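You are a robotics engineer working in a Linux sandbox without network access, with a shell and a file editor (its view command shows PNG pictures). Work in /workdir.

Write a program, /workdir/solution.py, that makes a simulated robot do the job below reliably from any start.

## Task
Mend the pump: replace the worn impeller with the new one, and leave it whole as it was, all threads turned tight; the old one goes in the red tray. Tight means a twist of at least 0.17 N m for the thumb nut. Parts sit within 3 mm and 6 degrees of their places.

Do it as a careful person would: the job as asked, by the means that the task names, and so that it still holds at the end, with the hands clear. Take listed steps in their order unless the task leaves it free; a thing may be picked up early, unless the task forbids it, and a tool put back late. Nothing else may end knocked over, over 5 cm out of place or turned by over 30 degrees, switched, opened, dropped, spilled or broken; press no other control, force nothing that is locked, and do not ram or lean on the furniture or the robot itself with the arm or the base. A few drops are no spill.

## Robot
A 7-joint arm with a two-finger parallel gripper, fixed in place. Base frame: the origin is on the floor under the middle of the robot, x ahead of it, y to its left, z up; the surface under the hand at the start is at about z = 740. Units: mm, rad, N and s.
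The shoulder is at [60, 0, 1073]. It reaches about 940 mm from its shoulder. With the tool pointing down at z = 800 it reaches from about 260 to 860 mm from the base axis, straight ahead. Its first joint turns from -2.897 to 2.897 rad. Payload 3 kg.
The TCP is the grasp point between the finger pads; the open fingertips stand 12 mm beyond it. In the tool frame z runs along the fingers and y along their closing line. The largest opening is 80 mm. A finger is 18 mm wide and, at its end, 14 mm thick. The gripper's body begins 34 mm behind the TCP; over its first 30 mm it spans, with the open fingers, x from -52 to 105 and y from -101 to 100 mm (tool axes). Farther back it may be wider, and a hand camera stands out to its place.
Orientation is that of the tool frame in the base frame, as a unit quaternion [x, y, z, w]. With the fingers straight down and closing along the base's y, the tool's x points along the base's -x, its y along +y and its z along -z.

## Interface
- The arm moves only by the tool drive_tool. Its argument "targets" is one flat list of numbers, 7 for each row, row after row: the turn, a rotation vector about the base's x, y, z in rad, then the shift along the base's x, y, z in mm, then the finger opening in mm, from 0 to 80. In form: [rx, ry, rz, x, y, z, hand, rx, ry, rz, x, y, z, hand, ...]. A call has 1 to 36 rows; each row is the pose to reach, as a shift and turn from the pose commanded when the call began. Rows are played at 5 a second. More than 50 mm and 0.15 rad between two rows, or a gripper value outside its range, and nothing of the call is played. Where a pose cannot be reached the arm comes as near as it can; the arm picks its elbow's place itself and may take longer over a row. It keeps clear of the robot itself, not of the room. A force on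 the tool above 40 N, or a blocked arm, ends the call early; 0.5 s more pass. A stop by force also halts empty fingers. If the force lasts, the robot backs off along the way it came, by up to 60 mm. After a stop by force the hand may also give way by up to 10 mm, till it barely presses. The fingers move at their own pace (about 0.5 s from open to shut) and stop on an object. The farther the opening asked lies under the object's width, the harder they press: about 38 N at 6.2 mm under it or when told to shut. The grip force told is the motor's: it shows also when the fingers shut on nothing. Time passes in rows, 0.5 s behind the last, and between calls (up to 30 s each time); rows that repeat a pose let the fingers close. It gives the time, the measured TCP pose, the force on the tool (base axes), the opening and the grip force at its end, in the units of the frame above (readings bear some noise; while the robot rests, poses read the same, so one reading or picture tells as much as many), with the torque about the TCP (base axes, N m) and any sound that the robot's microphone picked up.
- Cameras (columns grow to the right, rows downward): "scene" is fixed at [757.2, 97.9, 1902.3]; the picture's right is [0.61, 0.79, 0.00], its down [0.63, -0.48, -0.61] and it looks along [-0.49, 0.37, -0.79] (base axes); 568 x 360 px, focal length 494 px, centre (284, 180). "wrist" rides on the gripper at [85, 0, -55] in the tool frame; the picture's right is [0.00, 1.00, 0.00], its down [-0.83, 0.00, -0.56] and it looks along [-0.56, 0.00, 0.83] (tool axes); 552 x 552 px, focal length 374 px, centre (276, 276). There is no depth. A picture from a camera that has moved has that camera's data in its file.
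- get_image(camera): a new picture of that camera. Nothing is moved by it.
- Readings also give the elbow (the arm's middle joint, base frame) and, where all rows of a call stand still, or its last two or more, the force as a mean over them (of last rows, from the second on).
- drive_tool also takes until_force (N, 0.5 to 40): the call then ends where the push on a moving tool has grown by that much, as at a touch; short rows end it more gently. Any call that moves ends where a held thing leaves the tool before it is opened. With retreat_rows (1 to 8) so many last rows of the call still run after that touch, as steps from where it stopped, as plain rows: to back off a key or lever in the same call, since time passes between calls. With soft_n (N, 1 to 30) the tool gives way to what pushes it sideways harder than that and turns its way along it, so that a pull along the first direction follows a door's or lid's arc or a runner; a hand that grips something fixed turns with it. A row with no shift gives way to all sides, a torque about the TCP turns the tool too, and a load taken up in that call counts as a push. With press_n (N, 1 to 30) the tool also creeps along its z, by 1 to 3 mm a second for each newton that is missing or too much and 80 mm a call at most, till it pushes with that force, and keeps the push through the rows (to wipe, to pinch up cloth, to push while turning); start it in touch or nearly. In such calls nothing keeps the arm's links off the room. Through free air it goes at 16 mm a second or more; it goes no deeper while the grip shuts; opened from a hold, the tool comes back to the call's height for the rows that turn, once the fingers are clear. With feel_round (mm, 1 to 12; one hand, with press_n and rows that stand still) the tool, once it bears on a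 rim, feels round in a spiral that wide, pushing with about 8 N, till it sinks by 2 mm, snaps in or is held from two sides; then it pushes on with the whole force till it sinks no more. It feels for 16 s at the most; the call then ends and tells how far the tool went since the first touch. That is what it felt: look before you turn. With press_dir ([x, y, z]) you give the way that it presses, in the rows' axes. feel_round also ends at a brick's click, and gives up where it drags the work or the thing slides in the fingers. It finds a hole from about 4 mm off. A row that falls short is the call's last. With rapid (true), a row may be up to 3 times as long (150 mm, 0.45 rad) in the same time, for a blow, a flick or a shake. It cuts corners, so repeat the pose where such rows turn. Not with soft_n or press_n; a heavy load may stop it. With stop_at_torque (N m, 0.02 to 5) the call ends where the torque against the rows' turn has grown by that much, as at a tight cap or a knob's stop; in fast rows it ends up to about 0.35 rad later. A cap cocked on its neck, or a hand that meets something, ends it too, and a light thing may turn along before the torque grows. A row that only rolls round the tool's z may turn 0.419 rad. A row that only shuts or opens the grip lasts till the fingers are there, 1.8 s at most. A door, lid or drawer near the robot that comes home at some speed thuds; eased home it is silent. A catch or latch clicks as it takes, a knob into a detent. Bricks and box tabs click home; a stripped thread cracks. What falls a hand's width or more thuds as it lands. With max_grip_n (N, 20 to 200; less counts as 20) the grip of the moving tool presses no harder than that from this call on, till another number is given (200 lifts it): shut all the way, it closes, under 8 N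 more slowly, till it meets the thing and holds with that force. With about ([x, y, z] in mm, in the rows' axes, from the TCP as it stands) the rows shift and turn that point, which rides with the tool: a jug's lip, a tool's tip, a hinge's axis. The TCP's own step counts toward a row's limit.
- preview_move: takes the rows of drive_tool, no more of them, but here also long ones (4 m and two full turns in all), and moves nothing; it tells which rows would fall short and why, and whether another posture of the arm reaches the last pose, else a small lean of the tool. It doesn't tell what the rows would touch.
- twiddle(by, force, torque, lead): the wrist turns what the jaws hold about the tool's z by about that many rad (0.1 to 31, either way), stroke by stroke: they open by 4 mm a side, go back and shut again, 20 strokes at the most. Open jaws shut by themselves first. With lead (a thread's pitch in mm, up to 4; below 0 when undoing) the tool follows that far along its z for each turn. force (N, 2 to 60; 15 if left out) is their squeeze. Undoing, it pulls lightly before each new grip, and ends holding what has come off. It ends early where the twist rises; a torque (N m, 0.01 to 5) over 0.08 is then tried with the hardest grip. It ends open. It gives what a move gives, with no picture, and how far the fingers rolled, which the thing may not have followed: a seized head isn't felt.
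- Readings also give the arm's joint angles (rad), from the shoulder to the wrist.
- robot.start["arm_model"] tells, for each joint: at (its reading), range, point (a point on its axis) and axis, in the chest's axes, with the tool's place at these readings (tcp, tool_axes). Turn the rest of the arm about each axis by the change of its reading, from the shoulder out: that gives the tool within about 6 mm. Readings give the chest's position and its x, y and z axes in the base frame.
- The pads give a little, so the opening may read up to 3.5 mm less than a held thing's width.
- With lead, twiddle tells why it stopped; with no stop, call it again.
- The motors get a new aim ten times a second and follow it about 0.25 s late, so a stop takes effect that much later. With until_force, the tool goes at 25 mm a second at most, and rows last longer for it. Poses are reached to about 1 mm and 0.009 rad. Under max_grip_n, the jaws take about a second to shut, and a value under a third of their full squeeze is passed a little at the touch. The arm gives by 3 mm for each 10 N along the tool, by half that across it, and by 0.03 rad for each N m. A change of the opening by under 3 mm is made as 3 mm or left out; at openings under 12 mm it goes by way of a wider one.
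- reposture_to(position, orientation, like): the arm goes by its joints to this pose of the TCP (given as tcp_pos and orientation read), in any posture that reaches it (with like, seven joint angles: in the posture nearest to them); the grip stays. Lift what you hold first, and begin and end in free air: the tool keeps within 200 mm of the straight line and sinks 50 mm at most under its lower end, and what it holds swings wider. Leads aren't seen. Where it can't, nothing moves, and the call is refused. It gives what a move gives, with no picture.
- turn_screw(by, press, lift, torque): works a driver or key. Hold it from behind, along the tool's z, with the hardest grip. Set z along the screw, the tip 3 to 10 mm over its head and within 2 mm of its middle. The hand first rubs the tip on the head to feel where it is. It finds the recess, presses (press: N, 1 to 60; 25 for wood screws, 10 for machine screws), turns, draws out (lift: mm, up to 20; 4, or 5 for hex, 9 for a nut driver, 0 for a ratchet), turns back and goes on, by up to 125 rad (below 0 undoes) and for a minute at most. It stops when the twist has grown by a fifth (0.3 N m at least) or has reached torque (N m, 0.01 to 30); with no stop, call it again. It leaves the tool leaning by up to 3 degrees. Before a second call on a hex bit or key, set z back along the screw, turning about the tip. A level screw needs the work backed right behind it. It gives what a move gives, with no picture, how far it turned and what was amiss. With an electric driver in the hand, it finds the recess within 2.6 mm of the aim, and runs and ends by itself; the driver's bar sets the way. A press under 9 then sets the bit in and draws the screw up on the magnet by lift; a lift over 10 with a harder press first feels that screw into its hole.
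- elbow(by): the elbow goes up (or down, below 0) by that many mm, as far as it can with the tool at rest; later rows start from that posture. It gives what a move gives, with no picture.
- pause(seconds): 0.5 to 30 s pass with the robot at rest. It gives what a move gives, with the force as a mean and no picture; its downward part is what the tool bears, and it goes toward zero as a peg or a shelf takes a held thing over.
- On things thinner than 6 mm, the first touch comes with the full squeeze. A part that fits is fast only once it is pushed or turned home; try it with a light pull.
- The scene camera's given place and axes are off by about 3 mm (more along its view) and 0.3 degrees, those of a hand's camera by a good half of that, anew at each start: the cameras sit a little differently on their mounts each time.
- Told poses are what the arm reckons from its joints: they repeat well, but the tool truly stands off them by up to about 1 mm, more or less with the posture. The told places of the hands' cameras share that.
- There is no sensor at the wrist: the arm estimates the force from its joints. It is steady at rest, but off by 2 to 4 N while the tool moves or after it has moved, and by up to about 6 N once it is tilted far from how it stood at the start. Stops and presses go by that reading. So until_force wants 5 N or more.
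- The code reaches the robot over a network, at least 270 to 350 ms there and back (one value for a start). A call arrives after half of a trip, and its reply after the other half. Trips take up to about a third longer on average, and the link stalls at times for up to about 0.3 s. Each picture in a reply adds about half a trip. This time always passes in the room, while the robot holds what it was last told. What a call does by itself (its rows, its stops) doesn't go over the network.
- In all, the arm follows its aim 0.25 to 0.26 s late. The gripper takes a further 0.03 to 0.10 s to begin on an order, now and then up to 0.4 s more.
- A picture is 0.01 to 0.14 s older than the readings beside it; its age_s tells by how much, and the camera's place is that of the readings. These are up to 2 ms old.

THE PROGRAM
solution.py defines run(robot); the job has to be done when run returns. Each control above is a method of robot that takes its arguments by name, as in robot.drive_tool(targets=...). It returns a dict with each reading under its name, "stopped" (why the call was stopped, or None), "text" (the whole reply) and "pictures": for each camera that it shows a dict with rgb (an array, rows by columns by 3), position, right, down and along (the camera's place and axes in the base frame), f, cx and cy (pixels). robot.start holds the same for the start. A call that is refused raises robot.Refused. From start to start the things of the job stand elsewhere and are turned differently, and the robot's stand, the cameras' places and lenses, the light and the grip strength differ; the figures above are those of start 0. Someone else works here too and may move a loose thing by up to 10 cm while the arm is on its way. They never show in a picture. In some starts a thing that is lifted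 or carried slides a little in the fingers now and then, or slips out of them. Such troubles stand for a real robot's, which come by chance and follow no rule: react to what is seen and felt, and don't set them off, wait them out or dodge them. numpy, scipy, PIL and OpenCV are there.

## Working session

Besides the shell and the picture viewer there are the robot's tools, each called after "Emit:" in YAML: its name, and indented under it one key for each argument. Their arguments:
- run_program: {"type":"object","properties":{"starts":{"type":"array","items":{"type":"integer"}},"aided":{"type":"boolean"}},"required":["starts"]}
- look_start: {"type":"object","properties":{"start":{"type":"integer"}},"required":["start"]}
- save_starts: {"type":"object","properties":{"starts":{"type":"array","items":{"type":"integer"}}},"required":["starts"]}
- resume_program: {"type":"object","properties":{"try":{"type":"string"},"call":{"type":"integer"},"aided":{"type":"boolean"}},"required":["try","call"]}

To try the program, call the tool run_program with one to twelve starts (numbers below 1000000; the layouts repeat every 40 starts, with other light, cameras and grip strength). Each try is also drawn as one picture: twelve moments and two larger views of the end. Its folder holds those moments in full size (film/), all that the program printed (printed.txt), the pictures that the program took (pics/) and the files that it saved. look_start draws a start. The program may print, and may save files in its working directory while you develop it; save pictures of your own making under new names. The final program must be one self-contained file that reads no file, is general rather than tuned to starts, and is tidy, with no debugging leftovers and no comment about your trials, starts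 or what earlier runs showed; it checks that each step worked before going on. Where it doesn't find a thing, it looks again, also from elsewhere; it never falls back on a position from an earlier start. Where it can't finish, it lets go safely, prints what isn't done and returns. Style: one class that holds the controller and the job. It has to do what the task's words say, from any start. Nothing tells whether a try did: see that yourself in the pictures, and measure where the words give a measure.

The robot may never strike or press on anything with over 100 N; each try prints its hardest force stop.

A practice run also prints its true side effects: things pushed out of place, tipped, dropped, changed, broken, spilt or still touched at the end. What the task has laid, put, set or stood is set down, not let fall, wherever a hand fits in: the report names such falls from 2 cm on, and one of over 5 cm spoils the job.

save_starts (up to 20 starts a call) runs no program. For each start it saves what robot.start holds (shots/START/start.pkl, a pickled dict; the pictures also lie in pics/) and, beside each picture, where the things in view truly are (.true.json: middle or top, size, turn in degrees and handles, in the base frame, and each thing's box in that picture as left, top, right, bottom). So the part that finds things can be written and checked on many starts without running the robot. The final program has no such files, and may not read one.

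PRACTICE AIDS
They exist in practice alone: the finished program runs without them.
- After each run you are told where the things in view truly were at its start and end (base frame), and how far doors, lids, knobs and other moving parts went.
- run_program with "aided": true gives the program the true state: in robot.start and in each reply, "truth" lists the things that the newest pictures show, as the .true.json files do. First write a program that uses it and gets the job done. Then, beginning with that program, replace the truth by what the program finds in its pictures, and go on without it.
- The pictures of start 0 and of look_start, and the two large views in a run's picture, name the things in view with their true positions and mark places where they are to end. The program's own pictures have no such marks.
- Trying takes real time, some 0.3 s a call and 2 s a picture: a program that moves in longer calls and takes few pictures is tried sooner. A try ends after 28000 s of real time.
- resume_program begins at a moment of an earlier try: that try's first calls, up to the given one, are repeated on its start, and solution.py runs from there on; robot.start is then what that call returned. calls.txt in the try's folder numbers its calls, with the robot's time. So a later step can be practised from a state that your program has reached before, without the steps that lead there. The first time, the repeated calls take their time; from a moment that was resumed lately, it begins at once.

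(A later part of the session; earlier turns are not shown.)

Emit:
run_program:
  starts: [228,229,230,231,232,233,234,235,236,237,238,239]
  aided: true

```text
start 228: the program ran to its end; ended at 815 s after 359 calls; force stops 0; side effects: none; picture: runs/044_start228/film.png
truly, at the start (base frame, mm): pump motor middle [637.0, 12.0, 806.0], turned -108.0 degrees; pump seal middle [637.0, 12.0, 808.0], turned -108.0 degrees; new impeller middle [568.0, -175.0, 761.0], turned -119.0 degrees; pump housing middle [625.0, 16.0, 839.0], turned -108.0 degrees; thumb nut middle [651.0, 58.0, 856.0], turned -108.0 degrees; thumb nut middle [622.0, -34.0, 856.0], turned -108.0 degrees; red tray top [629.0, -286.0, 753.0], turned 179.0 degrees; tray middle [629.0, -286.0, 760.0], turned -91.0 degrees; drain pump board middle [692.0, -17.0, 744.0], turned -91.0 degrees
truly, at the end (base frame, mm): pump motor middle [634.0, 13.0, 806.0], turned -109.0 degrees; pump seal middle [635.0, 13.0, 808.0], turned -109.0 degrees; pump housing middle [622.0, 17.0, 839.0], turned -109.0 degrees; thumb nut middle [650.0, 58.0, 856.0], turned -72.0 degrees; thumb nut middle [619.0, -32.0, 856.0], turned -158.0 degrees; worn impeller middle [632.0, -287.0, 765.0], turned -72.0 degrees; red tray top [629.0, -286.0, 753.0], turned 179.0 degrees; drain pump board middle [692.0, -17.0, 744.0], turned -91.0 degrees
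The pump is mended.

start 229: the program ran to its end; ended at 808 s after 364 calls; force stops 0; side effects: none; picture: runs/044_start229/film.png
truly, at the start (base frame, mm): pump motor middle [237.0, 577.0, 806.0], turned -2.0 degrees; pump seal middle [237.0, 577.0, 808.0], turned -2.0 degrees; new impeller middle [382.0, 645.0, 761.0], turned 1.0 degrees; pump housing middle [237.0, 565.0, 839.0], turned -2.0 degrees; thumb nut middle [189.0, 578.0, 856.0], turned -2.0 degrees; thumb nut middle [285.0, 575.0, 856.0], turned -2.0 degrees; red tray top [492.0, 637.0, 753.0], turned -89.0 degrees
truly, at the end (base frame, mm): pump motor middle [237.0, 577.0, 806.0], turned -2.0 degrees; pump seal middle [237.0, 577.0, 808.0], turned -3.0 degrees; pump housing middle [236.0, 565.0, 839.0], turned -3.0 degrees; thumb nut middle [189.0, 579.0, 856.0], turned 75.0 degrees; thumb nut middle [285.0, 575.0, 856.0], turned 66.0 degrees; worn impeller middle [494.0, 639.0, 765.0], turned 20.0 degrees; red tray top [492.0, 637.0, 753.0], turned -89.0 degrees; drain pump board middle [221.0, 693.0, 744.0], turned 1.0 degrees
The pump is mended.

start 230: the program ran to its end; ended at 835 s after 378 calls; force stops 0; side effects: none; picture: runs/044_start230/film.png
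truly, at the start (base frame, mm): pump motor middle [89.0, 620.0, 806.0], turned 31.0 degrees; pump seal middle [89.0, 620.0, 808.0], turned 31.0 degrees; new impeller middle [335.0, 538.0, 761.0], turned -19.0 degrees; pump housing middle [95.0, 609.0, 839.0], turned 31.0 degrees; thumb nut middle [48.0, 595.0, 856.0], turned 31.0 degrees; thumb nut middle [130.0, 644.0, 856.0], turned 31.0 degrees; red tray top [448.0, 608.0, 753.0], turned -94.0 degrees; drain pump board middle [183.0, 688.0, 744.0], turned -4.0 degrees
truly, at the end (base frame, mm): pump motor middle [91.0, 618.0, 806.0], turned 30.0 degrees; pump seal middle [91.0, 618.0, 808.0], turned 30.0 degrees; pump housing middle [98.0, 608.0, 839.0], turned 30.0 degrees; thumb nut middle [50.0, 594.0, 856.0], turned 158.0 degrees; thumb nut middle [133.0, 642.0, 856.0], turned 3.0 degrees; worn impeller middle [449.0, 610.0, 765.0], turned 19.0 degrees; red tray top [448.0, 608.0, 753.0], turned -94.0 degrees; drain pump board middle [183.0, 689.0, 744.0], turned -4.0 degrees
154 s: stopped in row 11: the held thing left the tool; the commanded pose is now the measured one
The pump is mended.

start 231: the program ran to its end; ended at 838 s after 361 calls; force stops 0; side effects: none; picture: runs/044_start231/film.png
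truly, at the start (base frame, mm): pump motor middle [494.0, 539.0, 806.0], turned -16.0 degrees; pump seal middle [494.0, 539.0, 808.0], turned -16.0 degrees; new impeller middle [605.0, 290.0, 761.0], turned 160.0 degrees; pump housing middle [490.0, 527.0, 839.0], turned -16.0 degrees; thumb nut middle [448.0, 552.0, 856.0], turned -16.0 degrees; thumb nut middle [540.0, 526.0, 856.0], turned -16.0 degrees; red tray top [747.0, 287.0, 753.0], turned -99.0 degrees
truly, at the end (base frame, mm): pump motor middle [496.0, 538.0, 806.0], turned -17.0 degrees; pump seal middle [496.0, 538.0, 808.0], turned -17.0 degrees; pump housing middle [493.0, 526.0, 839.0], turned -18.0 degrees; thumb nut middle [451.0, 552.0, 856.0], turned 161.0 degrees; thumb nut middle [542.0, 523.0, 856.0], turned 10.0 degrees; worn impeller middle [748.0, 288.0, 765.0], turned 8.0 degrees; red tray top [747.0, 287.0, 753.0], turned -99.0 degrees; drain pump board middle [594.0, 495.0, 744.0], turned -45.0 degrees
The pump is mended.

start 232: the program ran to its end; ended at 764 s after 345 calls; force stops 0; side effects: none; picture: runs/044_start232/film.png
truly, at the start (base frame, mm): pump motor middle [218.0, 662.0, 806.0], turned -47.0 degrees; new impeller middle [381.0, 674.0, 761.0], turned -85.0 degrees; pump housing middle [210.0, 654.0, 839.0], turned -47.0 degrees; thumb nut middle [186.0, 697.0, 856.0], turned -47.0 degrees; thumb nut middle [251.0, 627.0, 856.0], turned -47.0 degrees; red tray top [467.0, 664.0, 753.0], turned -93.0 degrees
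truly, at the end (base frame, mm): pump motor middle [219.0, 663.0, 806.0], turned -48.0 degrees; pump seal middle [219.0, 663.0, 808.0], turned -48.0 degrees; pump housing middle [210.0, 656.0, 839.0], turned -48.0 degrees; thumb nut middle [187.0, 699.0, 856.0], turned -77.0 degrees; thumb nut middle [251.0, 627.0, 856.0], turned -8.0 degrees; worn impeller middle [466.0, 664.0, 765.0], turned 25.0 degrees; red tray top [467.0, 664.0, 753.0], turned -93.0 degrees; drain pump board middle [200.0, 738.0, 744.0], turned -3.0 degrees
The pump is mended.

start 233: the program ran to its end; ended at 810 s after 370 calls; force stops 0; side effects: none; picture: runs/044_start233/film.png
truly, at the start (base frame, mm): pump motor middle [479.0, -497.0, 806.0], turned -96.0 degrees; new impeller middle [183.0, -654.0, 761.0], turned 0.0 degrees; pump housing middle [467.0, -496.0, 839.0], turned -96.0 degrees; thumb nut middle [484.0, -449.0, 856.0], turned -96.0 degrees; thumb nut middle [474.0, -545.0, 856.0], turned -96.0 degrees; red tray top [274.0, -577.0, 753.0], turned 150.0 degrees
truly, at the end (base frame, mm): pump motor middle [478.0, -496.0, 806.0], turned -97.0 degrees; pump seal middle [478.0, -496.0, 808.0], turned -97.0 degrees; pump housing middle [467.0, -494.0, 839.0], turned -97.0 degrees; thumb nut middle [484.0, -448.0, 856.0], turned 13.0 degrees; thumb nut middle [473.0, -543.0, 856.0], turned -3.0 degrees; worn impeller middle [275.0, -578.0, 765.0], turned -96.0 degrees; red tray top [274.0, -577.0, 753.0], turned 150.0 degrees; tray middle [274.0, -577.0, 760.0], turned -120.0 degrees; drain pump board middle [405.0, -607.0, 744.0], turned -135.0 degrees
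399 s: stopped in row 5: the held thing left the tool; the commanded pose is now the measured one
The pump is mended.

start 234: the program ran to its end; ended at 790 s after 350 calls; force stops 0; side effects: none; picture: runs/044_start234/film.png
truly, at the start (base frame, mm): pump motor middle [24.0, 729.0, 806.0], turned 34.0 degrees; new impeller middle [153.0, 596.0, 761.0], turned 8.0 degrees; pump housing middle [30.0, 719.0, 839.0], turned 34.0 degrees; thumb nut middle [-16.0, 702.0, 856.0], turned 34.0 degrees; thumb nut middle [63.0, 756.0, 856.0], turned 34.0 degrees; red tray top [260.0, 606.0, 753.0], turned -110.0 degrees
truly, at the end (base frame, mm): pump motor middle [24.0, 727.0, 806.0], turned 35.0 degrees; pump seal middle [24.0, 727.0, 808.0], turned 35.0 degrees; pump housing middle [30.0, 718.0, 839.0], turned 35.0 degrees; thumb nut middle [-16.0, 700.0, 856.0], turned -128.0 degrees; thumb nut middle [63.0, 755.0, 856.0], turned 52.0 degrees; worn impeller middle [261.0, 607.0, 765.0], turned 27.0 degrees; red tray top [260.0, 606.0, 753.0], turned -110.0 degrees; drain pump board middle [16.0, 685.0, 744.0], turned -2.0 degrees; tray middle [260.0, 606.0, 760.0], turned -20.0 degrees
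The pump is mended.

start 235: the program ran to its end; ended at 822 s after 377 calls; force stops 0; side effects: none; picture: runs/044_start235/film.png
truly, at the start (base frame, mm): pump motor middle [69.0, 621.0, 806.0], turned 12.0 degrees; pump seal middle [69.0, 621.0, 808.0], turned 12.0 degrees; new impeller middle [263.0, 560.0, 761.0], turned -87.0 degrees; pump housing middle [72.0, 609.0, 839.0], turned 12.0 degrees; thumb nut middle [22.0, 611.0, 856.0], turned 12.0 degrees; thumb nut middle [116.0, 631.0, 856.0], turned 12.0 degrees; red tray top [384.0, 603.0, 753.0], turned -95.0 degrees; drain pump board middle [120.0, 686.0, 744.0], turned -5.0 degrees
truly, at the end (base frame, mm): pump motor middle [69.0, 619.0, 806.0], turned 11.0 degrees; pump seal middle [69.0, 619.0, 808.0], turned 11.0 degrees; pump housing middle [70.0, 608.0, 839.0], turned 10.0 degrees; thumb nut middle [21.0, 610.0, 856.0], turned 118.0 degrees; thumb nut middle [116.0, 628.0, 856.0], turned 106.0 degrees; worn impeller middle [385.0, 605.0, 765.0], turned 19.0 degrees; red tray top [384.0, 603.0, 753.0], turned -95.0 degrees; drain pump board middle [120.0, 685.0, 744.0], turned -5.0 degrees
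The pump is mended.

start 236: the program ran to its end; ended at 843 s after 358 calls; force stops 1, the hardest at 40 N; side effects: none; picture: runs/044_start236/film.png
truly, at the start (base frame, mm): pump motor middle [505.0, 598.0, 806.0], turned -56.0 degrees; pump seal middle [505.0, 598.0, 808.0], turned -56.0 degrees; new impeller middle [549.0, 443.0, 761.0], turned 134.0 degrees; pump housing middle [495.0, 591.0, 839.0], turned -56.0 degrees; thumb nut middle [478.0, 638.0, 856.0], turned -56.0 degrees; thumb nut middle [531.0, 558.0, 856.0], turned -56.0 degrees; red tray top [707.0, 368.0, 753.0], turned -135.0 degrees
truly, at the end (base frame, mm): pump motor middle [503.0, 597.0, 806.0], turned -57.0 degrees; pump seal middle [503.0, 597.0, 808.0], turned -57.0 degrees; pump housing middle [493.0, 591.0, 839.0], turned -57.0 degrees; thumb nut middle [477.0, 637.0, 856.0], turned 149.0 degrees; thumb nut middle [529.0, 557.0, 856.0], turned 130.0 degrees; worn impeller middle [709.0, 369.0, 765.0], turned -18.0 degrees; red tray top [707.0, 368.0, 753.0], turned -135.0 degrees; drain pump board middle [559.0, 601.0, 744.0], turned -45.0 degrees
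288 s: stopped in row 9: the force on the tool passed its limit at 40 N (the readings are from after the stop); the commanded pose is now the measured one
The pump is mended.

start 237: the program ran to its end; ended at 827 s after 383 calls; force stops 0; side effects: none; picture: runs/044_start237/film.png
truly, at the start (base frame, mm): pump motor middle [745.0, 28.0, 806.0], turned -89.0 degrees; pump seal middle [745.0, 28.0, 808.0], turned -89.0 degrees; new impeller middle [568.0, -70.0, 761.0], turned 10.0 degrees; pump housing middle [733.0, 28.0, 839.0], turned -89.0 degrees; thumb nut middle [744.0, 76.0, 856.0], turned -89.0 degrees; thumb nut middle [746.0, -20.0, 856.0], turned -89.0 degrees; red tray top [629.0, -166.0, 753.0], turned 115.0 degrees; tray middle [629.0, -166.0, 760.0], turned -155.0 degrees
truly, at the end (base frame, mm): pump motor middle [741.0, 29.0, 806.0], turned -90.0 degrees; pump seal middle [741.0, 29.0, 808.0], turned -90.0 degrees; pump housing middle [729.0, 29.0, 839.0], turned -90.0 degrees; thumb nut middle [741.0, 77.0, 856.0], turned -26.0 degrees; thumb nut middle [742.0, -19.0, 856.0], turned -20.0 degrees; worn impeller middle [632.0, -167.0, 765.0], turned -81.0 degrees; red tray top [629.0, -166.0, 753.0], turned 115.0 degrees; drain pump board middle [689.0, 24.0, 744.0], turned -89.0 degrees; tray middle [629.0, -166.0, 760.0], turned -155.0 degrees
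379 s: stopped in row 4: the held thing left the tool; the commanded pose is now the measured one
454 s: stopped in row 11: the held thing left the tool; the commanded pose is now the measured one
The pump is mended.

start 238: the program ran to its end; ended at 821 s after 361 calls; force stops 1, the hardest at 40 N; side effects: none; picture: runs/044_start238/film.png
truly, at the start (base frame, mm): pump motor middle [57.0, 683.0, 806.0], turned 41.0 degrees; pump seal middle [57.0, 683.0, 808.0], turned 41.0 degrees; new impeller middle [231.0, 553.0, 761.0], turned 64.0 degrees; pump housing middle [65.0, 674.0, 839.0], turned 41.0 degrees; thumb nut middle [20.0, 651.0, 856.0], turned 41.0 degrees; thumb nut middle [93.0, 715.0, 856.0], turned 41.0 degrees; red tray top [353.0, 603.0, 753.0], turned 107.0 degrees; tray middle [353.0, 603.0, 760.0], turned -163.0 degrees; drain pump board middle [159.0, 690.0, 744.0], turned 0.0 degrees
truly, at the end (base frame, mm): pump motor middle [56.0, 681.0, 806.0], turned 40.0 degrees; pump seal middle [56.0, 681.0, 808.0], turned 40.0 degrees; pump housing middle [63.0, 672.0, 839.0], turned 40.0 degrees; thumb nut middle [19.0, 651.0, 856.0], turned -48.0 degrees; thumb nut middle [93.0, 712.0, 856.0], turned -134.0 degrees; worn impeller middle [353.0, 605.0, 765.0], turned 46.0 degrees; red tray top [353.0, 603.0, 753.0], turned 107.0 degrees; drain pump board middle [159.0, 690.0, 744.0], turned 0.0 degrees; tray middle [353.0, 603.0, 760.0], turned -163.0 degrees
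276 s: stopped in row 9: the force on the tool passed its limit at 40 N (the readings are from after the stop); the commanded pose is now the measured one
The pump is mended.

start 239: the program ran to its end; ended at 919 s after 438 calls; force stops 0; side effects: none; picture: runs/044_start239/film.png
truly, at the start (base frame, mm): pump motor middle [209.0, 739.0, 806.0], turned 32.0 degrees; pump seal middle [209.0, 739.0, 808.0], turned 32.0 degrees; new impeller middle [280.0, 576.0, 761.0], turned 71.0 degrees; pump housing middle [216.0, 729.0, 839.0], turned 32.0 degrees; thumb nut middle [169.0, 714.0, 856.0], turned 32.0 degrees; thumb nut middle [250.0, 765.0, 856.0], turned 32.0 degrees; red tray top [387.0, 552.0, 753.0], turned 126.0 degrees
truly, at the end (base frame, mm): pump motor middle [210.0, 739.0, 806.0], turned 33.0 degrees; pump seal middle [210.0, 739.0, 808.0], turned 33.0 degrees; pump housing middle [216.0, 729.0, 839.0], turned 33.0 degrees; thumb nut middle [170.0, 713.0, 856.0], turned 21.0 degrees; thumb nut middle [250.0, 765.0, 856.0], turned -160.0 degrees; worn impeller middle [387.0, 555.0, 765.0], turned 54.0 degrees; red tray top [387.0, 552.0, 753.0], turned 126.0 degrees; drain pump board middle [198.0, 693.0, 744.0], turned 2.0 degrees; tray middle [387.0, 552.0, 760.0], turned -144.0 degrees
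531 s: stopped in row 7: the held thing left the tool; the commanded pose is now the measured one
555 s: stopped in row 5: the held thing left the tool; the commanded pose is now the measured one
The pump is mended.
```

```bash
cd /workdir; for s in 236 238; do echo == $s; grep -B9 -A14 "passed its\|force on the tool passed" runs/044_start$s/log.txt | cut -c1-210; done
```

```text
== 236
 265.0    match right nut 0.82 [530.89 557.85 855.86] tilt 0 err [-0.11 -0.15  0.86] 147.6 0
 268.8    drive {'until_force': 10} [531.2, 558.0, 869.3] aim [530.92 557.79 869.36] F [0.3, 0.6, 1.0] Tz 0.03 w 40.7 0.2 q7 1.578  
 270.3    drive {'max_grip_n': 45} [531.0, 558.1, 869.1] aim [530.92 557.79 869.36] F [0.3, 0.6, 1.1] Tz 0.04 w 23.9 39.2 q7 1.578  
 271.8    drive {'until_force': 7} [530.8, 557.8, 874.6] aim [530.92 557.79 875.36] F [-0.3, 0.4, -0.1] Tz 0.04 w 23.9 39.1 q7 1.58  
 274.5 LOOK 18 [530.9, 557.9, 882.0] w 23.9
 274.5    grasp right nut 0.7 [-0.34 -0.28 13.44] tilt 0.002 err [-0.11 -0.61  0.56] 147.2 0
 274.5    match pump 0.7 [503.93 598.17 749.97] tilt 0 err [-0.07  0.17  0.97] -0.5 0
 283.9 LOOK 19 [368.5, 580.0, 784.9] w 23.9
 283.9    grasp right nut 0.71 [-0.33 -0.01 13.51] tilt 0.003 err [-0.18  0.14  0.39] 147.6 0
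 288.1    drive {'until_force': 5} [369.4, 579.1, 763.3] aim [369.08 579.62 754.91] F [-1.1, -0.3, -0.1] Tz 0.1 w 23.9 39.3 q7 0.459 stopped in row 9: the force on the tool passed its 
 288.1 RECOVER right nut
 297.6 LOOK 20 [576.2, 364.1, 784.9] w 23.9
 297.6    grasp right nut 0.75 [-0.07  0.11 13.27] tilt 0.007 err [0.22 0.21 0.63] 147.9 0
 302.1    drive {'until_force': 5} [577.0, 363.8, 763.3] aim [576.27 363.58 754.67] F [-0.1, -0.5, 0.9] Tz 0.05 w 23.9 38.4 q7 -0.07 stopped in row 9: the force on the tool changed by 
 306.3 LOOK 21 [576.3, 363.5, 803.1] w 36.9
 306.3    match right nut 0.72 [576.6  363.66 749.98] tilt 0 err [-0.4  -0.34  0.98] 147.3 0
 306.3 STEP lay_aside housing
 312.0 LOOK 22 [504.3, 597.6, 907.4] w 39.9
 312.0    match pump 0.7 [504.02 597.99 749.99] tilt 0 err [ 0.02 -0.01  0.99] -0.6 0
 312.0    match housing 0.61 [503.63 597.63 812.64] tilt 0 err [-0.32 -0.08  1.64] -0.3 0
 315.8    drive {'until_force': 10} [503.6, 597.3, 867.2] aim [503.59 597.53 867.64] F [0.4, 0.8, 0.8] Tz 0.06 w 39.9 0.0 q7 0.342  
 317.3    drive {'max_grip_n': 45} [503.5, 597.2, 866.9] aim [503.59 597.53 867.64] F [-0.1, 0.3, 0.8] Tz 0.05 w 23.2 39.3 q7 0.342  
 318.8    drive {'until_force': 7} [503.6, 597.2, 872.8] aim [503.59 597.53 873.64] F [-0.1, 0.4, -1.2] Tz 0.15 w 23.2 39.3 q7 0.328  
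 322.4 LOOK 23 [503.6, 597.6, 912.3] w 23.2
== 238
 255.2    match right nut 0.82 [ 91.97 714.56 855.38] tilt 0 err [-0.03 -0.44  0.38] 173.6 0
 259.0    drive {'until_force': 10} [91.8, 714.8, 869.0] aim [ 92.02 714.58 868.88] F [-1.0, -0.1, -0.4] Tz 0.13 w 40.8 0.0 q7 0.859  
 260.4    drive {'max_grip_n': 45} [91.9, 714.7, 869.1] aim [ 92.02 714.58 868.88] F [-0.8, 0.1, -0.3] Tz 0.14 w 23.5 45.0 q7 0.859  
 261.9    drive {'until_force': 7} [91.6, 714.6, 874.6] aim [ 92.02 714.58 874.88] F [0.8, 0.0, -0.8] Tz 0.04 w 23.5 44.9 q7 0.859  
 264.5 LOOK 18 [92.1, 714.7, 882.0] w 23.5
 264.5    grasp right nut 0.78 [-0.07  0.18 13.75] tilt 0.005 err [ 0.05 -0.06  0.25] 173.7 0
 264.5    match pump 0.72 [ 55.82 682.76 749.27] tilt 0 err [-1.18 -0.24  0.27] 0.4 0
 271.6 LOOK 19 [-105.9, 718.8, 785.1] w 23.5
 271.6    grasp right nut 0.76 [-0.48  0.16 13.74] tilt 0.004 err [-0.47  0.13  0.36] 174.0 0
 276.0    drive {'until_force': 5} [-105.5, 719.0, 763.1] aim [-106.05  718.72  754.94] F [-0.1, 0.6, -0.1] Tz 0.03 w 23.5 44.7 q7 1.379 stopped in row 9: the force on the tool passed its 
 276.0 RECOVER right nut
 286.0 LOOK 20 [137.2, 556.4, 784.8] w 23.5
 286.0    grasp right nut 0.82 [-0.44  0.64 13.47] tilt 0.008 err [-0.46 -0.03  0.33] 174.6 0
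 290.5    drive {'until_force': 5} [138.2, 556.8, 763.1] aim [137.98 556.42 754.66] F [-0.3, -0.4, 1.2] Tz 0.08 w 23.5 45.3 q7 -0.066 stopped in row 9: the force on the tool changed by 
 294.6 LOOK 21 [138.4, 556.3, 802.6] w 37.5
 294.6    match right nut 0.71 [138.01 557.21 749.6 ] tilt 0 err [0.01 0.21 0.6 ] 174.1 0
 294.6 STEP lay_aside housing
 300.4 LOOK 22 [55.9, 682.9, 907.0] w 40.5
 300.4    match pump 0.76 [ 56.03 682.95 749.3 ] tilt 0 err [-0.97 -0.05  0.3 ] 0.5 0
 300.4    match housing 0.7 [ 56.22 682.95 811.3 ] tilt 0 err [ 0.09 -0.11  0.3 ] 0.5 0
 304.1    drive {'until_force': 10} [56.1, 683.2, 866.1] aim [ 56.27 682.85 866.3 ] F [-0.9, 0.8, -0.6] Tz 0.08 w 40.5 0.0 q7 -0.681  
 305.8    drive {'max_grip_n': 45} [56.1, 683.2, 866.2] aim [ 56.27 682.85 866.3 ] F [-0.9, 0.9, -0.3] Tz 0.07 w 23.2 44.9 q7 -0.681  
 307.3    drive {'until_force': 7} [56.1, 682.9, 872.1] aim [ 56.27 682.85 872.3 ] F [0.0, -1.1, -2.0] Tz 0.01 w 23.2 45.4 q7 -0.681  
 310.9 LOOK 23 [55.7, 682.8, 912.3] w 23.2
```

```bash
cd /workdir && grep -H "passed its" runs/*/printed.txt | cut -c1-170; for s in 230 233 237 239; do echo == $s; grep -B1 -A7 "held thing left" runs/044_start$s/log.txt | grep -v LOOK | cut -c1-150; done
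```

```text
runs/011_start0/printed.txt:got 4.4 [-297.7, 233.0, 1120.7] [ 1.267 -0.733  1.049  2.201  0.534  1.531  1.585] 42 [-62.2, -150.9, 1334.9] the force on the tool passed its
runs/019_start24/printed.txt:STOPPED stopped in row 4: the force on the tool passed its limit at 56 N (the readings are from after the stop); the commanded pose is now th
runs/019_start24/printed.txt:stopped in row 4: the force on the tool passed its limit at 56 N (the readings are from after the stop); the commanded pose is now the measur
runs/020_start13/printed.txt:RuntimeError: stopped in row 3: the force on the tool passed its limit at 43 N (the readings are from after the stop); the commanded pose is 
runs/020_start31/printed.txt:RuntimeError: stopped in row 3: the force on the tool passed its limit at 76 N (the readings are from after the stop); the commanded pose is 
runs/025_start11/printed.txt:500 s: stopped in row 22: the force on the tool passed its limit at 40 N (the readings are from after the stop); the commanded pose is now th
runs/044_start236/printed.txt:288 s: stopped in row 9: the force on the tool passed its limit at 40 N (the readings are from after the stop); the commanded pose is now th
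runs/044_start238/printed.txt:276 s: stopped in row 9: the force on the tool passed its limit at 40 N (the readings are from after the stop); the commanded pose is now th
== 230
 149.2    match pump 0.74 [ 89.52 618.53 749.56] tilt 0 err [ 0.52 -0.47  0.56] 0.0 0
 154.0    drive {} [259.1, 602.0, 897.4] aim [260.12 601.52 897.8 ] F [-1.1, 0.0, 1.5] Tz -0.07 w 0.0 27.8 q7 -0.075 stopped in row 11: the held thing
 154.0 RECOVER left nut
 160.4    search left nut [0.71] [247.41 600.25 749.28] tilt 0 err [ 0.41 -0.75  0.28] 118.0 0
 166.5    match left nut 0.82 [247.34 600.76 749.3 ] tilt 0 err [ 0.34 -0.24  0.3 ] 118.0 0
 169.8    match left nut 0.74 [247.11 600.94 749.29] tilt 0 err [ 0.11 -0.06  0.29] 118.0 0
== 233
 394.6    grasp housing 0.66 [-0.65  0.64 54.49] tilt 0.006 err [0.33 0.65 0.51] 0.1 0
 399.0    drive {} [498.8, -436.8, 939.6] aim [ 479.01 -496.87  939.3 ] F [-0.1, -0.2, -0.8] Tz -0.15 w 0.0 29.8 q7 -0.532 stopped in row 5: the held 
 399.0 RECOVER housing
 405.3    search housing [0.74] [ 523.1  -368.99  748.42] tilt 0 err [ 0.41  0.46 -0.58] 0.1 0
 410.1    match housing 0.77 [ 523.4  -369.29  748.87] tilt 0 err [ 0.71  0.16 -0.13] 0.0 0
 413.7    match housing 0.73 [ 523.35 -369.19  749.43] tilt 0 err [0.66 0.26 0.43] -0.1 0
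== 237
 376.6    grasp housing 0.58 [ 0.41  0.79 55.14] tilt 0.009 err [-0.02  0.43  1.56] 0.1 0
 378.7    drive {} [637.3, 218.6, 923.9] aim [637.9 218.6 940. ] F [-0.4, 0.0, -3.0] Tz 0.02 w 0.0 31.9 q7 0.054 stopped in row 4: the held thing left
 378.7 RECOVER housing
 384.7    search housing [0.61] [651.8  228.4  749.39] tilt 0 err [-0.25  0.69  0.39] -0.1 0
 401.6    match housing 0.75 [651.82 228.35 749.72] tilt 0 err [-0.24  0.65  0.72] -0.1 0
 405.5    match housing 0.71 [651.85 228.07 750.4 ] tilt 0 err [-0.2   0.36  1.4 ] -0.1 0
--
 448.9    grasp left nut 0.77 [-0.27  0.53 13.52] tilt 0.006 err [-0.05  0.49  1.08] 65.1 0
 454.3    drive {} [670.1, 79.8, 899.1] aim [742.82  76.8  898.5 ] F [0.7, 0.6, -2.6] Tz 0.04 w 0.0 24.2 q7 0.747 stopped in row 11: the held thing le
 454.3 RECOVER left nut
 460.8    search left nut [0.83] [652.19  78.91 750.19] tilt 0 err [-0.81  0.91  1.19] 102.0 0
 466.2    match left nut 0.77 [652.37  79.19 750.22] tilt 0 err [-0.63  1.19  1.22] 102.0 0
 469.3    match left nut 0.73 [652.49  79.07 750.17] tilt 0 err [-0.51  1.07  1.17] 102.0 0
== 239
 526.2    grasp right nut 0.81 [-0.63 -0.15 13.87] tilt 0.005 err [-0.29  0.66  0.03] 146.8 0
 530.6    drive {} [75.8, 743.9, 897.8] aim [242.81 764.5  897.6 ] F [-1.2, -2.9, 1.5] Tz -0.16 w 0.0 27.9 q7 -0.143 stopped in row 7: the held thing 
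 530.6 RECOVER right nut
 536.6    search right nut [0.76] [ 56.97 740.93 748.93] tilt 0 err [-0.03 -0.07 -0.07] 121.0 0
 542.3    match right nut 0.8 [ 57.02 741.52 748.96] tilt 0 err [ 0.02  0.52 -0.04] 121.0 0
 545.5    match right nut 0.74 [ 57.48 741.52 749.03] tilt 0 err [0.48 0.52 0.03] 121.0 0
--
 553.2    grasp right nut 0.76 [-1.24  0.22 13.63] tilt 0.006 err [0.24 0.6  0.57] 120.6 0
 555.2    drive {} [56.5, 741.3, 887.1] aim [ 56.3 740.8 897.6] F [-2.6, -1.9, 2.2] Tz -0.09 w 0.0 25.3 q7 1.147 stopped in row 5: the held thing left
 555.2 RECOVER right nut
 562.8    search right nut [0.75] [ 32.53 769.82 764.8 ] tilt 180 err [-0.47 -2.18 15.8 ] -17.0 180
 568.0    match right nut 0.75 [ 33.13 770.05 764.74] tilt 180 err [ 0.13 -1.95 15.74] -17.0 180
 571.2    match right nut 0.59 [ 33.09 769.3  764.58] tilt 180 err [ 0.09 -2.7  15.58] -17.0 180
```

```bash
cd /workdir && wc -l main.py && sed -n 1,330p main.py
```

```text
1234 main.py
"""Mend the pump: nuts off, housing off, worn impeller into the red tray, new one on, all back and tight.

Poses are 4 x 4 matrices in the base frame (mm, rad). Things are described as tubes and blocks, and
are located by fitting the outlines of these to the edges in the wrist camera's pictures.
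"""
import math

import cv2
import numpy as np
from scipy.spatial.transform import Rotation as Rot


# ------------------------------------------------------------------------------------------ geometry

def frame(at=(0, 0, 0), turn=(0, 0, 0)):
    pose = np.eye(4)
    pose[:3, :3] = Rot.from_rotvec(turn).as_matrix()
    pose[:3, 3] = at
    return pose


def inverse(pose):
    back = np.eye(4)
    back[:3, :3] = pose[:3, :3].T
    back[:3, 3] = -pose[:3, :3].T @ pose[:3, 3]
    return back


def moved(pose, points):
    return points @ pose[:3, :3].T + pose[:3, 3]


def raised(pose, height):
    return frame((0, 0, height)) @ pose


def spun(pose, angle):
    """The pose turned about the vertical through its origin."""
    return frame(pose[:3, 3], (0, 0, angle)) @ frame(-pose[:3, 3]) @ pose


def hand_frame(at, yaw, pitch=0.0):
    """Fingers down and the camera looking towards yaw; a pitch leans the fingertips that way."""
    return frame(at, (0, 0, yaw)) @ frame(turn=(0, math.pi - pitch, 0))


def heading(pose):
    """Direction of a pose's y axis on the floor; for the pump, the way from its outlet to its back."""
    return math.atan2(pose[1, 1], pose[0, 1])


def tilt(pose):
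    return math.acos(np.clip(pose[2, 2], -1, 1))


def apart(a, b):
    return math.hypot(*(a[:2, 3] - b[:2, 3]))


def unit(angle):
    return np.array([np.cos(angle), np.sin(angle)])


def wrap(angle):
    return (angle + math.pi) % math.tau - math.pi


# -------------------------------------------------------------------------------------------- shapes

def tube(radius, z0, z1, x=0, bore=0, edges="top bottom sides"):
    half = np.array([radius, radius, (z1 - z0) / 2])
    return dict(pose=frame((x, 0, (z0 + z1) / 2)), half=half, round=True, bore=bore, edges=edges)


def block(x0, x1, y0, y1, z0, z1, edges=""):
    low, high = np.array([x0, y0, z0]), np.array([x1, y1, z1])
    return dict(pose=frame((low + high) / 2), half=(high - low) / 2, round=False, bore=0, edges=edges)


def placed(solids, pose):
    return [dict(solid, pose=pose @ solid["pose"]) for solid in solids]


def vanes(height, edges):
    return [placed([block(7, 17, -1, 1, 2, height, edges)], frame(turn=(0, 0, k * math.pi / 2)))[0] for k in range(4)]


STUD_X, NECK_TOP, PLATE_TOP, TRAY_FLOOR = 48, 118, 8, 4
MOTOR = [block(-80, 80, -55, 55, 0, PLATE_TOP, "top"),
         block(-50, 50, -53, -31, PLATE_TOP, PLATE_TOP + 0.1, "top"),  # outlet label
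         block(-35, 35, -28, 28, 8, 50), block(-25, 25, 20, 50, 8, 48),
         block(-62, 62, -17, 17, 50, 56), tube(34, 50, 56, edges=""),
         tube(28, 56, 62, bore=23, edges="top bottom"),  # seal
         tube(21.5, 56, 68, edges=""),
         tube(3, 56, 111, STUD_X, edges="sides"), tube(3, 56, 111, -STUD_X, edges="sides")]
SHELL = [tube(28, 0, 38), tube(23.5, 0, 1, edges="bottom"), tube(12, 38, 56, bore=9, edges="top sides"),
         tube(8, 12, 38, STUD_X, 3.8), tube(8, 12, 38, -STUD_X, 3.8), block(-42, 42, -3, 3, 16, 36)]
OUTLET = placed([tube(9, 22, 52, bore=6.5, edges="top sides")], frame((12, 0, 20), (math.pi / 2, 0, 0)))
IMPELLER = [tube(18, 0, 2, bore=3.5, edges="top bottom"), tube(7, 2, 25, bore=3.5, edges="top sides")]
BORES = [tube(3.4, 13, 14, edges="top"), tube(4.2, 0, 1, edges="bottom")]
TRAY = [block(-50, 50, 36, 40, 0, 22), block(-50, 50, -40, -36, 0, 22),
        block(46, 50, -40, 40, 0, 22), block(-50, -46, -40, 40, 0, 22)]

# grip: height of the TCP over the part's foot; width: what the fingers hold there; size: its radius;
# seat: its pose on the pump; free: how far over the seat it is clear of studs and shaft;
# turns: the turn after which it looks the same; twin: a pose in which only the tell looks different;
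# blueness: bounds of its colour, counted from that of the board;
# lies: how it may rest when tipped over (degrees of tilt, and which side is down); waist: where to grip it then.
NUT = dict(solids=[tube(12.25, 4, 14, bore=3.4), tube(7, 0, 4, bore=4.2, edges="bottom")], grip=13.5, width=25,
           size=13, free=14, turns=0, twin=frame((0, 0, 18), (math.pi, 0, 0)), tell=BORES,
           blueness=(-3, -0.25), lies=[(90, 0), (180, 0)], waist=9)
WHEEL = dict(grip=27, width=14, size=18, seat=frame((0, 0, 68)), free=18, lies=[(118, 45), (180, 0)], waist=22)
THINGS = {
    "pump": dict(solids=MOTOR, size=100, turns=math.tau),
    "tray": dict(solids=TRAY, size=64),
    "left nut": dict(NUT, seat=frame((-STUD_X, 0, 100))),
    "right nut": dict(NUT, seat=frame((STUD_X, 0, 100))),
    "housing": dict(solids=SHELL + OUTLET, grip=55, width=24, size=58, seat=frame((0, 0, 62)), free=41,
                    turns=math.tau, twin=frame(turn=(0, 0, math.pi)), tell=OUTLET, blueness=(-0.02, 0.5),
                    lies=[(90, 70), (90, 110), (132, 70), (132, 110), (138, -120), (144, -50), (180, 0)], waist=51),
    "worn impeller": dict(WHEEL, solids=IMPELLER + vanes(8, ""), turns=0, blueness=(-0.5, 0.02)),
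    "new impeller": dict(WHEEL, solids=IMPELLER + vanes(12, "top"), turns=math.pi / 2, blueness=(0.04, 0.5)),
}
NUTS = ("left nut", "right nut")
THREAD_LENGTH, THREAD_PITCH = 6.2, 1.0
TIGHT = 0.25  # N m, with a margin over the 0.17 asked for

BOARD_GUESS = 749.0
FINGERTIP = 12
HAND_CORNERS = np.array([(-9, 0, FINGERTIP), (9, 0, FINGERTIP), (-53, 0, -45), (105, 0, -34)])
ARM_SPAN, WRIST_OFFSET, WRIST_HEIGHT = 719.3, 87.8, 207.1
ROLL_RANGE = (-1.85, 3.4)  # hand yaw, counted from the bearing, that the last joint allows
LEANING_ROLL, FULL_LEAN = 1.7, 1.05  # the yaw at which the wrist can lean the hand farthest, and how far
FOREARM_SWEEP = (-0.12, 0.6)  # bearings, counted from the leaning hand's, at which the forearm hangs low
TIPPED = 0.5
STROKE, STROKE_START = 4.8, -1.6
MAST, NEAR_MAST = np.array([-165.0, 170.0]), 1.9  # its place, and the bearing from which the elbow comes near it
ROUND_THE_MAST = [[1.52, -0.12, 1.56, 2.62, 0.86, 1.25, 1.5], [2.04, -1.0, 1.05, 2.8, 0.6, 1.45, 1.0],
                  [2.21, -1.46, 0.3, 2.79, 0.2, 1.88, 0.45], [2.0, -1.3, 0.0, 2.71, -0.04, 1.87, 0.21],
                  [1.3, -0.09, 0.0, 2.15, 0.0, 1.08, 0.0]]

# How far a fit may stray from its guess: shifts along and turns about x, y and z.
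ON_FLOOR = (5, 5, 0.3, 0.002, 0.002, 0.1)
ANY_LEVEL = (5, 5, 4, 0.002, 0.002, 0.1)
ON_STUDS = (0.8, 0.8, 4, 0.005, 0.005, 0.05)
IN_HAND = (4, 0.5, 4, 0.02, 0.15, 0.1)
CAMERA_PLAY = (1.2, 1.2, 1.2, 0.003, 0.003, 0.003)
GOOD_MATCH, SURE_MATCH, SEARCH_MATCH = 0.42, 0.62, 0.46


def outline(solid, eye):
    """Points on a solid's edges and their tangents, in its own frame, as seen from the eye."""
    a, b, h = solid["half"]
    lines, points, tangents = [], [np.zeros((0, 3))], [np.zeros((0, 3))]
    for z in [z for z, end in ((h, "top"), (-h, "bottom")) if end in solid["edges"]]:
        if solid["round"]:
            for radius in filter(None, (a, solid["bore"] if (eye[2] - z) * z > 0 else 0)):
                t = np.linspace(0, math.tau, 16 + 4 * int(radius / 2.3), endpoint=False)
                points.append(np.stack([radius * np.cos(t), radius * np.sin(t), 0 * t + z], 1))
                tangents.append(np.stack([-np.sin(t), np.cos(t), 0 * t], 1))
        else:
            corners = np.array([(a, b, z), (-a, b, z), (-a, -b, z), (a, -b, z)])
            lines += [(corners[i - 1], corners[i]) for i in range(4)]
    distance = math.hypot(eye[0], eye[1])
    if "sides" in solid["edges"] and distance > 1.2 * a:
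        for side in (-1, 1):
            rim = a * unit(math.atan2(eye[1], eye[0]) + side * math.acos(a / distance))
            lines.append((np.array([*rim, -h]), np.array([*rim, h])))
    for start, end in lines:
        length = np.linalg.norm(end - start)
        steps = np.arange(1.5, length - 1, 3)[:, None]
        points.append(start + (end - start) * steps / length)
        tangents.append((end - start) / length + 0 * steps)
    return np.vstack(points), np.vstack(tangents)


def hides(solid, points, eye):
    """Which points the solid hides from the eye."""
    half = solid["half"] - 0.25
    if half.min() <= 0:
        return np.zeros(len(points), bool)
    back = inverse(solid["pose"])
    start = moved(back, points)
    ray = moved(back, eye) - start + 1e-9
    t0, t1 = (-half - start) / ray, (half - start) / ray
    enter, leave = np.minimum(t0, t1).max(1), np.maximum(t0, t1).min(1)
    if solid["round"]:
        square = (ray[:, :2] ** 2).sum(1)
        middle = -(start[:, :2] * ray[:, :2]).sum(1) / square
        span = np.sqrt(np.maximum(middle ** 2 - ((start[:, :2] ** 2).sum(1) - half[0] ** 2) / square, 0))
        enter, leave = np.maximum(enter, middle - span), np.minimum(leave, middle + span)
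    return np.maximum(enter, 0) < np.minimum(leave, 1)


def cloud(solids):
    """Points that fill the solids."""
    points = [np.zeros((0, 3))]
    for solid in solids:
        axes = [np.linspace(-half, half, 2 + int(half / 4)) for half in solid["half"]]
        grid = np.stack(np.meshgrid(*axes), -1).reshape(-1, 3)
        if solid["round"]:
            grid[:, :2] /= np.maximum(np.hypot(grid[:, 0], grid[:, 1]) / solid["half"][0], 1)[:, None]
        points.append(moved(solid["pose"], grid))
    return np.vstack(points)


def lowest(pose, points):
    return moved(pose, points)[:, 2].min()


def clearance(tool, opening, points):
    """Least distance between the hand and the points."""
    half = opening / 2
    hand = [block(-9, 9, half, half + 14, -12, 12), block(-9, 9, -half - 14, -half, -12, 12),
            block(-13, 13, -half - 30, half + 30, -34, -12), block(-52, 105, -101, 101, -200, -34)]
    local = moved(inverse(tool), points)
    return min(np.linalg.norm(np.maximum(abs(local - box["pose"][:3, 3]) - box["half"], 0), axis=1).min(initial=99)
               for box in hand)


# ------------------------------------------------------------------------------------------ pictures

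def gradients(rgb):
    """Colour gradients, and the edge field: the doubled edge direction, of length up to 1."""
    smooth = cv2.GaussianBlur(rgb.astype(np.float32), (0, 0), 0.7)
    gx, gy = cv2.Sobel(smooth, -1, 1, 0) / 8, cv2.Sobel(smooth, -1, 0, 1) / 8
    xx, yy, xy = (gx * gx).sum(2), (gy * gy).sum(2), (gx * gy).sum(2)
    grain = (0.03 * smooth.mean(2) + 3) ** 2
    return gx, gy, np.dstack([xx - yy, 2 * xy]) / (xx + yy + grain)[..., None]


def make_view(picture, mount=np.eye(4), blockers=()):
    told = frame(picture["position"])
    told[:3, :3] = Rot.from_matrix(np.array([picture[k] for k in ("right", "down", "along")]).T).as_matrix()
    rgb = np.asarray(picture["rgb"], np.float32)
    gx, gy, field = gradients(rgb)
    light = np.log(cv2.GaussianBlur(rgb, (0, 0), 1.2) + 10)
    return dict(camera=told @ mount, f=picture["f"], centre=np.array([picture["cx"], picture["cy"]]) - 0.5,
                rgb=rgb, gx=gx, gy=gy, field=field, wide=cv2.GaussianBlur(field, (0, 0), 2),
                hue=light[..., ::2] - light[..., 1:2], blockers=list(blockers))


def pixels(view, points):
    local = moved(inverse(view["camera"]), points)
    return view["centre"] + view["f"] * local[..., :2] / np.maximum(local[..., 2:], 1)


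def sample(image, at):
    at = np.array(at, np.float32, ndmin=3)
    return cv2.remap(image, at[..., 0], at[..., 1], cv2.INTER_LINEAR)


def unhidden(view, points, solids):
    seen = np.ones(len(points), bool)
    for solid in solids:
        seen &= ~hides(solid, points, view["camera"][:3, 3])
    return seen


def in_sight(view, points, solids=()):
    at = pixels(view, points)
    inside = (at > 4).all(1) & (at < np.array(view["rgb"].shape[1::-1]) - 5).all(1)
    return inside & unhidden(view, points, [*solids, *view["blockers"]])


def visible_edges(view, solids, others):
    """The edge points that the view shows, their pixels and normals there, and their share of all it could show."""
    points, tangents = [], []
    for solid in solids:
        p, t = outline(solid, moved(inverse(solid["pose"]), view["camera"][:3, 3]))
        points.append(moved(solid["pose"], p))
        tangents.append(t @ solid["pose"][:3, :3].T)
    points, tangents = np.vstack(points), np.vstack(tangents)
    facing = unhidden(view, points, solids)
    seen = facing & in_sight(view, points, others)
    at = pixels(view, points[seen])
    along = pixels(view, points[seen] + 0.1 * tangents[seen]) - at
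    normals = along[:, ::-1] * (-1, 1) / (np.linalg.norm(along, axis=1)[:, None] + 1e-9)
    return points[seen], at, normals, seen.sum() / max(facing.sum(), 1)


def doubled(normal):
    return np.stack([normal[:, 0] ** 2 - normal[:, 1] ** 2, 2 * normal[:, 0] * normal[:, 1]], 1)


def agreement(view, solids, others=(), field="field"):
    """How well the picture's edges follow the outlines: about 0 by chance, 1 at best."""
    _, at, normal, share = visible_edges(view, solids, others)
    if len(at) < 16:
        return 0.0
    return float((sample(view[field], at)[0] * doubled(normal)).sum(1).mean()) * min(1.0, share / 0.55)


def all_round(view, solids, others=(), field="field", shifts=((0, 0),)):
    """The agreement in the direction where it is least, for each shift of the outlines in pixels."""
    _, at, normal, share = visible_edges(view, solids, others)
    if len(at) < 16:
        return np.zeros(len(shifts))
    each = (sample(view[field], at + np.array(shifts)[:, None]) * doubled(normal)).sum(2)
    weights = (normal @ unit(np.arange(6) * math.pi / 6)) ** 4
    return (each @ weights / (weights.sum(0) + 1)).min(1) * min(1.0, share / 0.8)


def edge_offsets(view, at, normal, reach):
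    """Distance along each normal to the likeliest edge, and a weight for it."""
    steps = np.arange(-2 * reach - 0.5, 2 * reach + 0.6, 0.5)
    gx, gy = (sample(view[key], at[:, None] + steps[:, None] * normal[:, None]) for key in ("gx", "gy"))
    nx, ny = normal[:, 0, None, None], normal[:, 1, None, None]
    across, along = np.linalg.norm(gx * nx + gy * ny, axis=2), np.linalg.norm(gy * nx - gx * ny, axis=2)
    before, here, after = across[:, :-2], across[:, 1:-1], across[:, 2:]
    merit = ((here >= before) & (here > after)) * np.maximum(here - along[:, 1:-1], 0) / (here + 12)
    merit = merit * np.exp(-0.5 * (steps[1:-1] / reach) ** 2)
    best = np.arange(len(at)), merit.argmax(1)
    peak = 0.25 * (after - before)[best] / np.maximum((2 * here - before - after)[best], 1e-3)
    return steps[1:-1][best[1]] + np.clip(peak, -0.5, 0.5), merit[best]


def fit(views, solids, guess, play, others=(), pivot=None, camera_play=(1e-6,) * 6):
    """Refine a pose, along and about the pivot's axes, till the outlines lie on the views' edges.

    Returns the pose, the poorest agreement among the views and a correction of the camera's mount.
    """
    pivot = frame(guess[:3, 3]) if pivot is None else pivot
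    sigma, state = np.array([*play, *camera_play], float), np.zeros(12)

    def unpack(x):
        shift, mount = pivot @ frame(x[:3], x[3:6]) @ inverse(pivot), frame(x[6:9], x[9:])
        return shift, mount, [dict(view, camera=view["camera"] @ mount) for view in views]

    for reach in (6, 4, 3, 2, 1.5, 1, 1):
```

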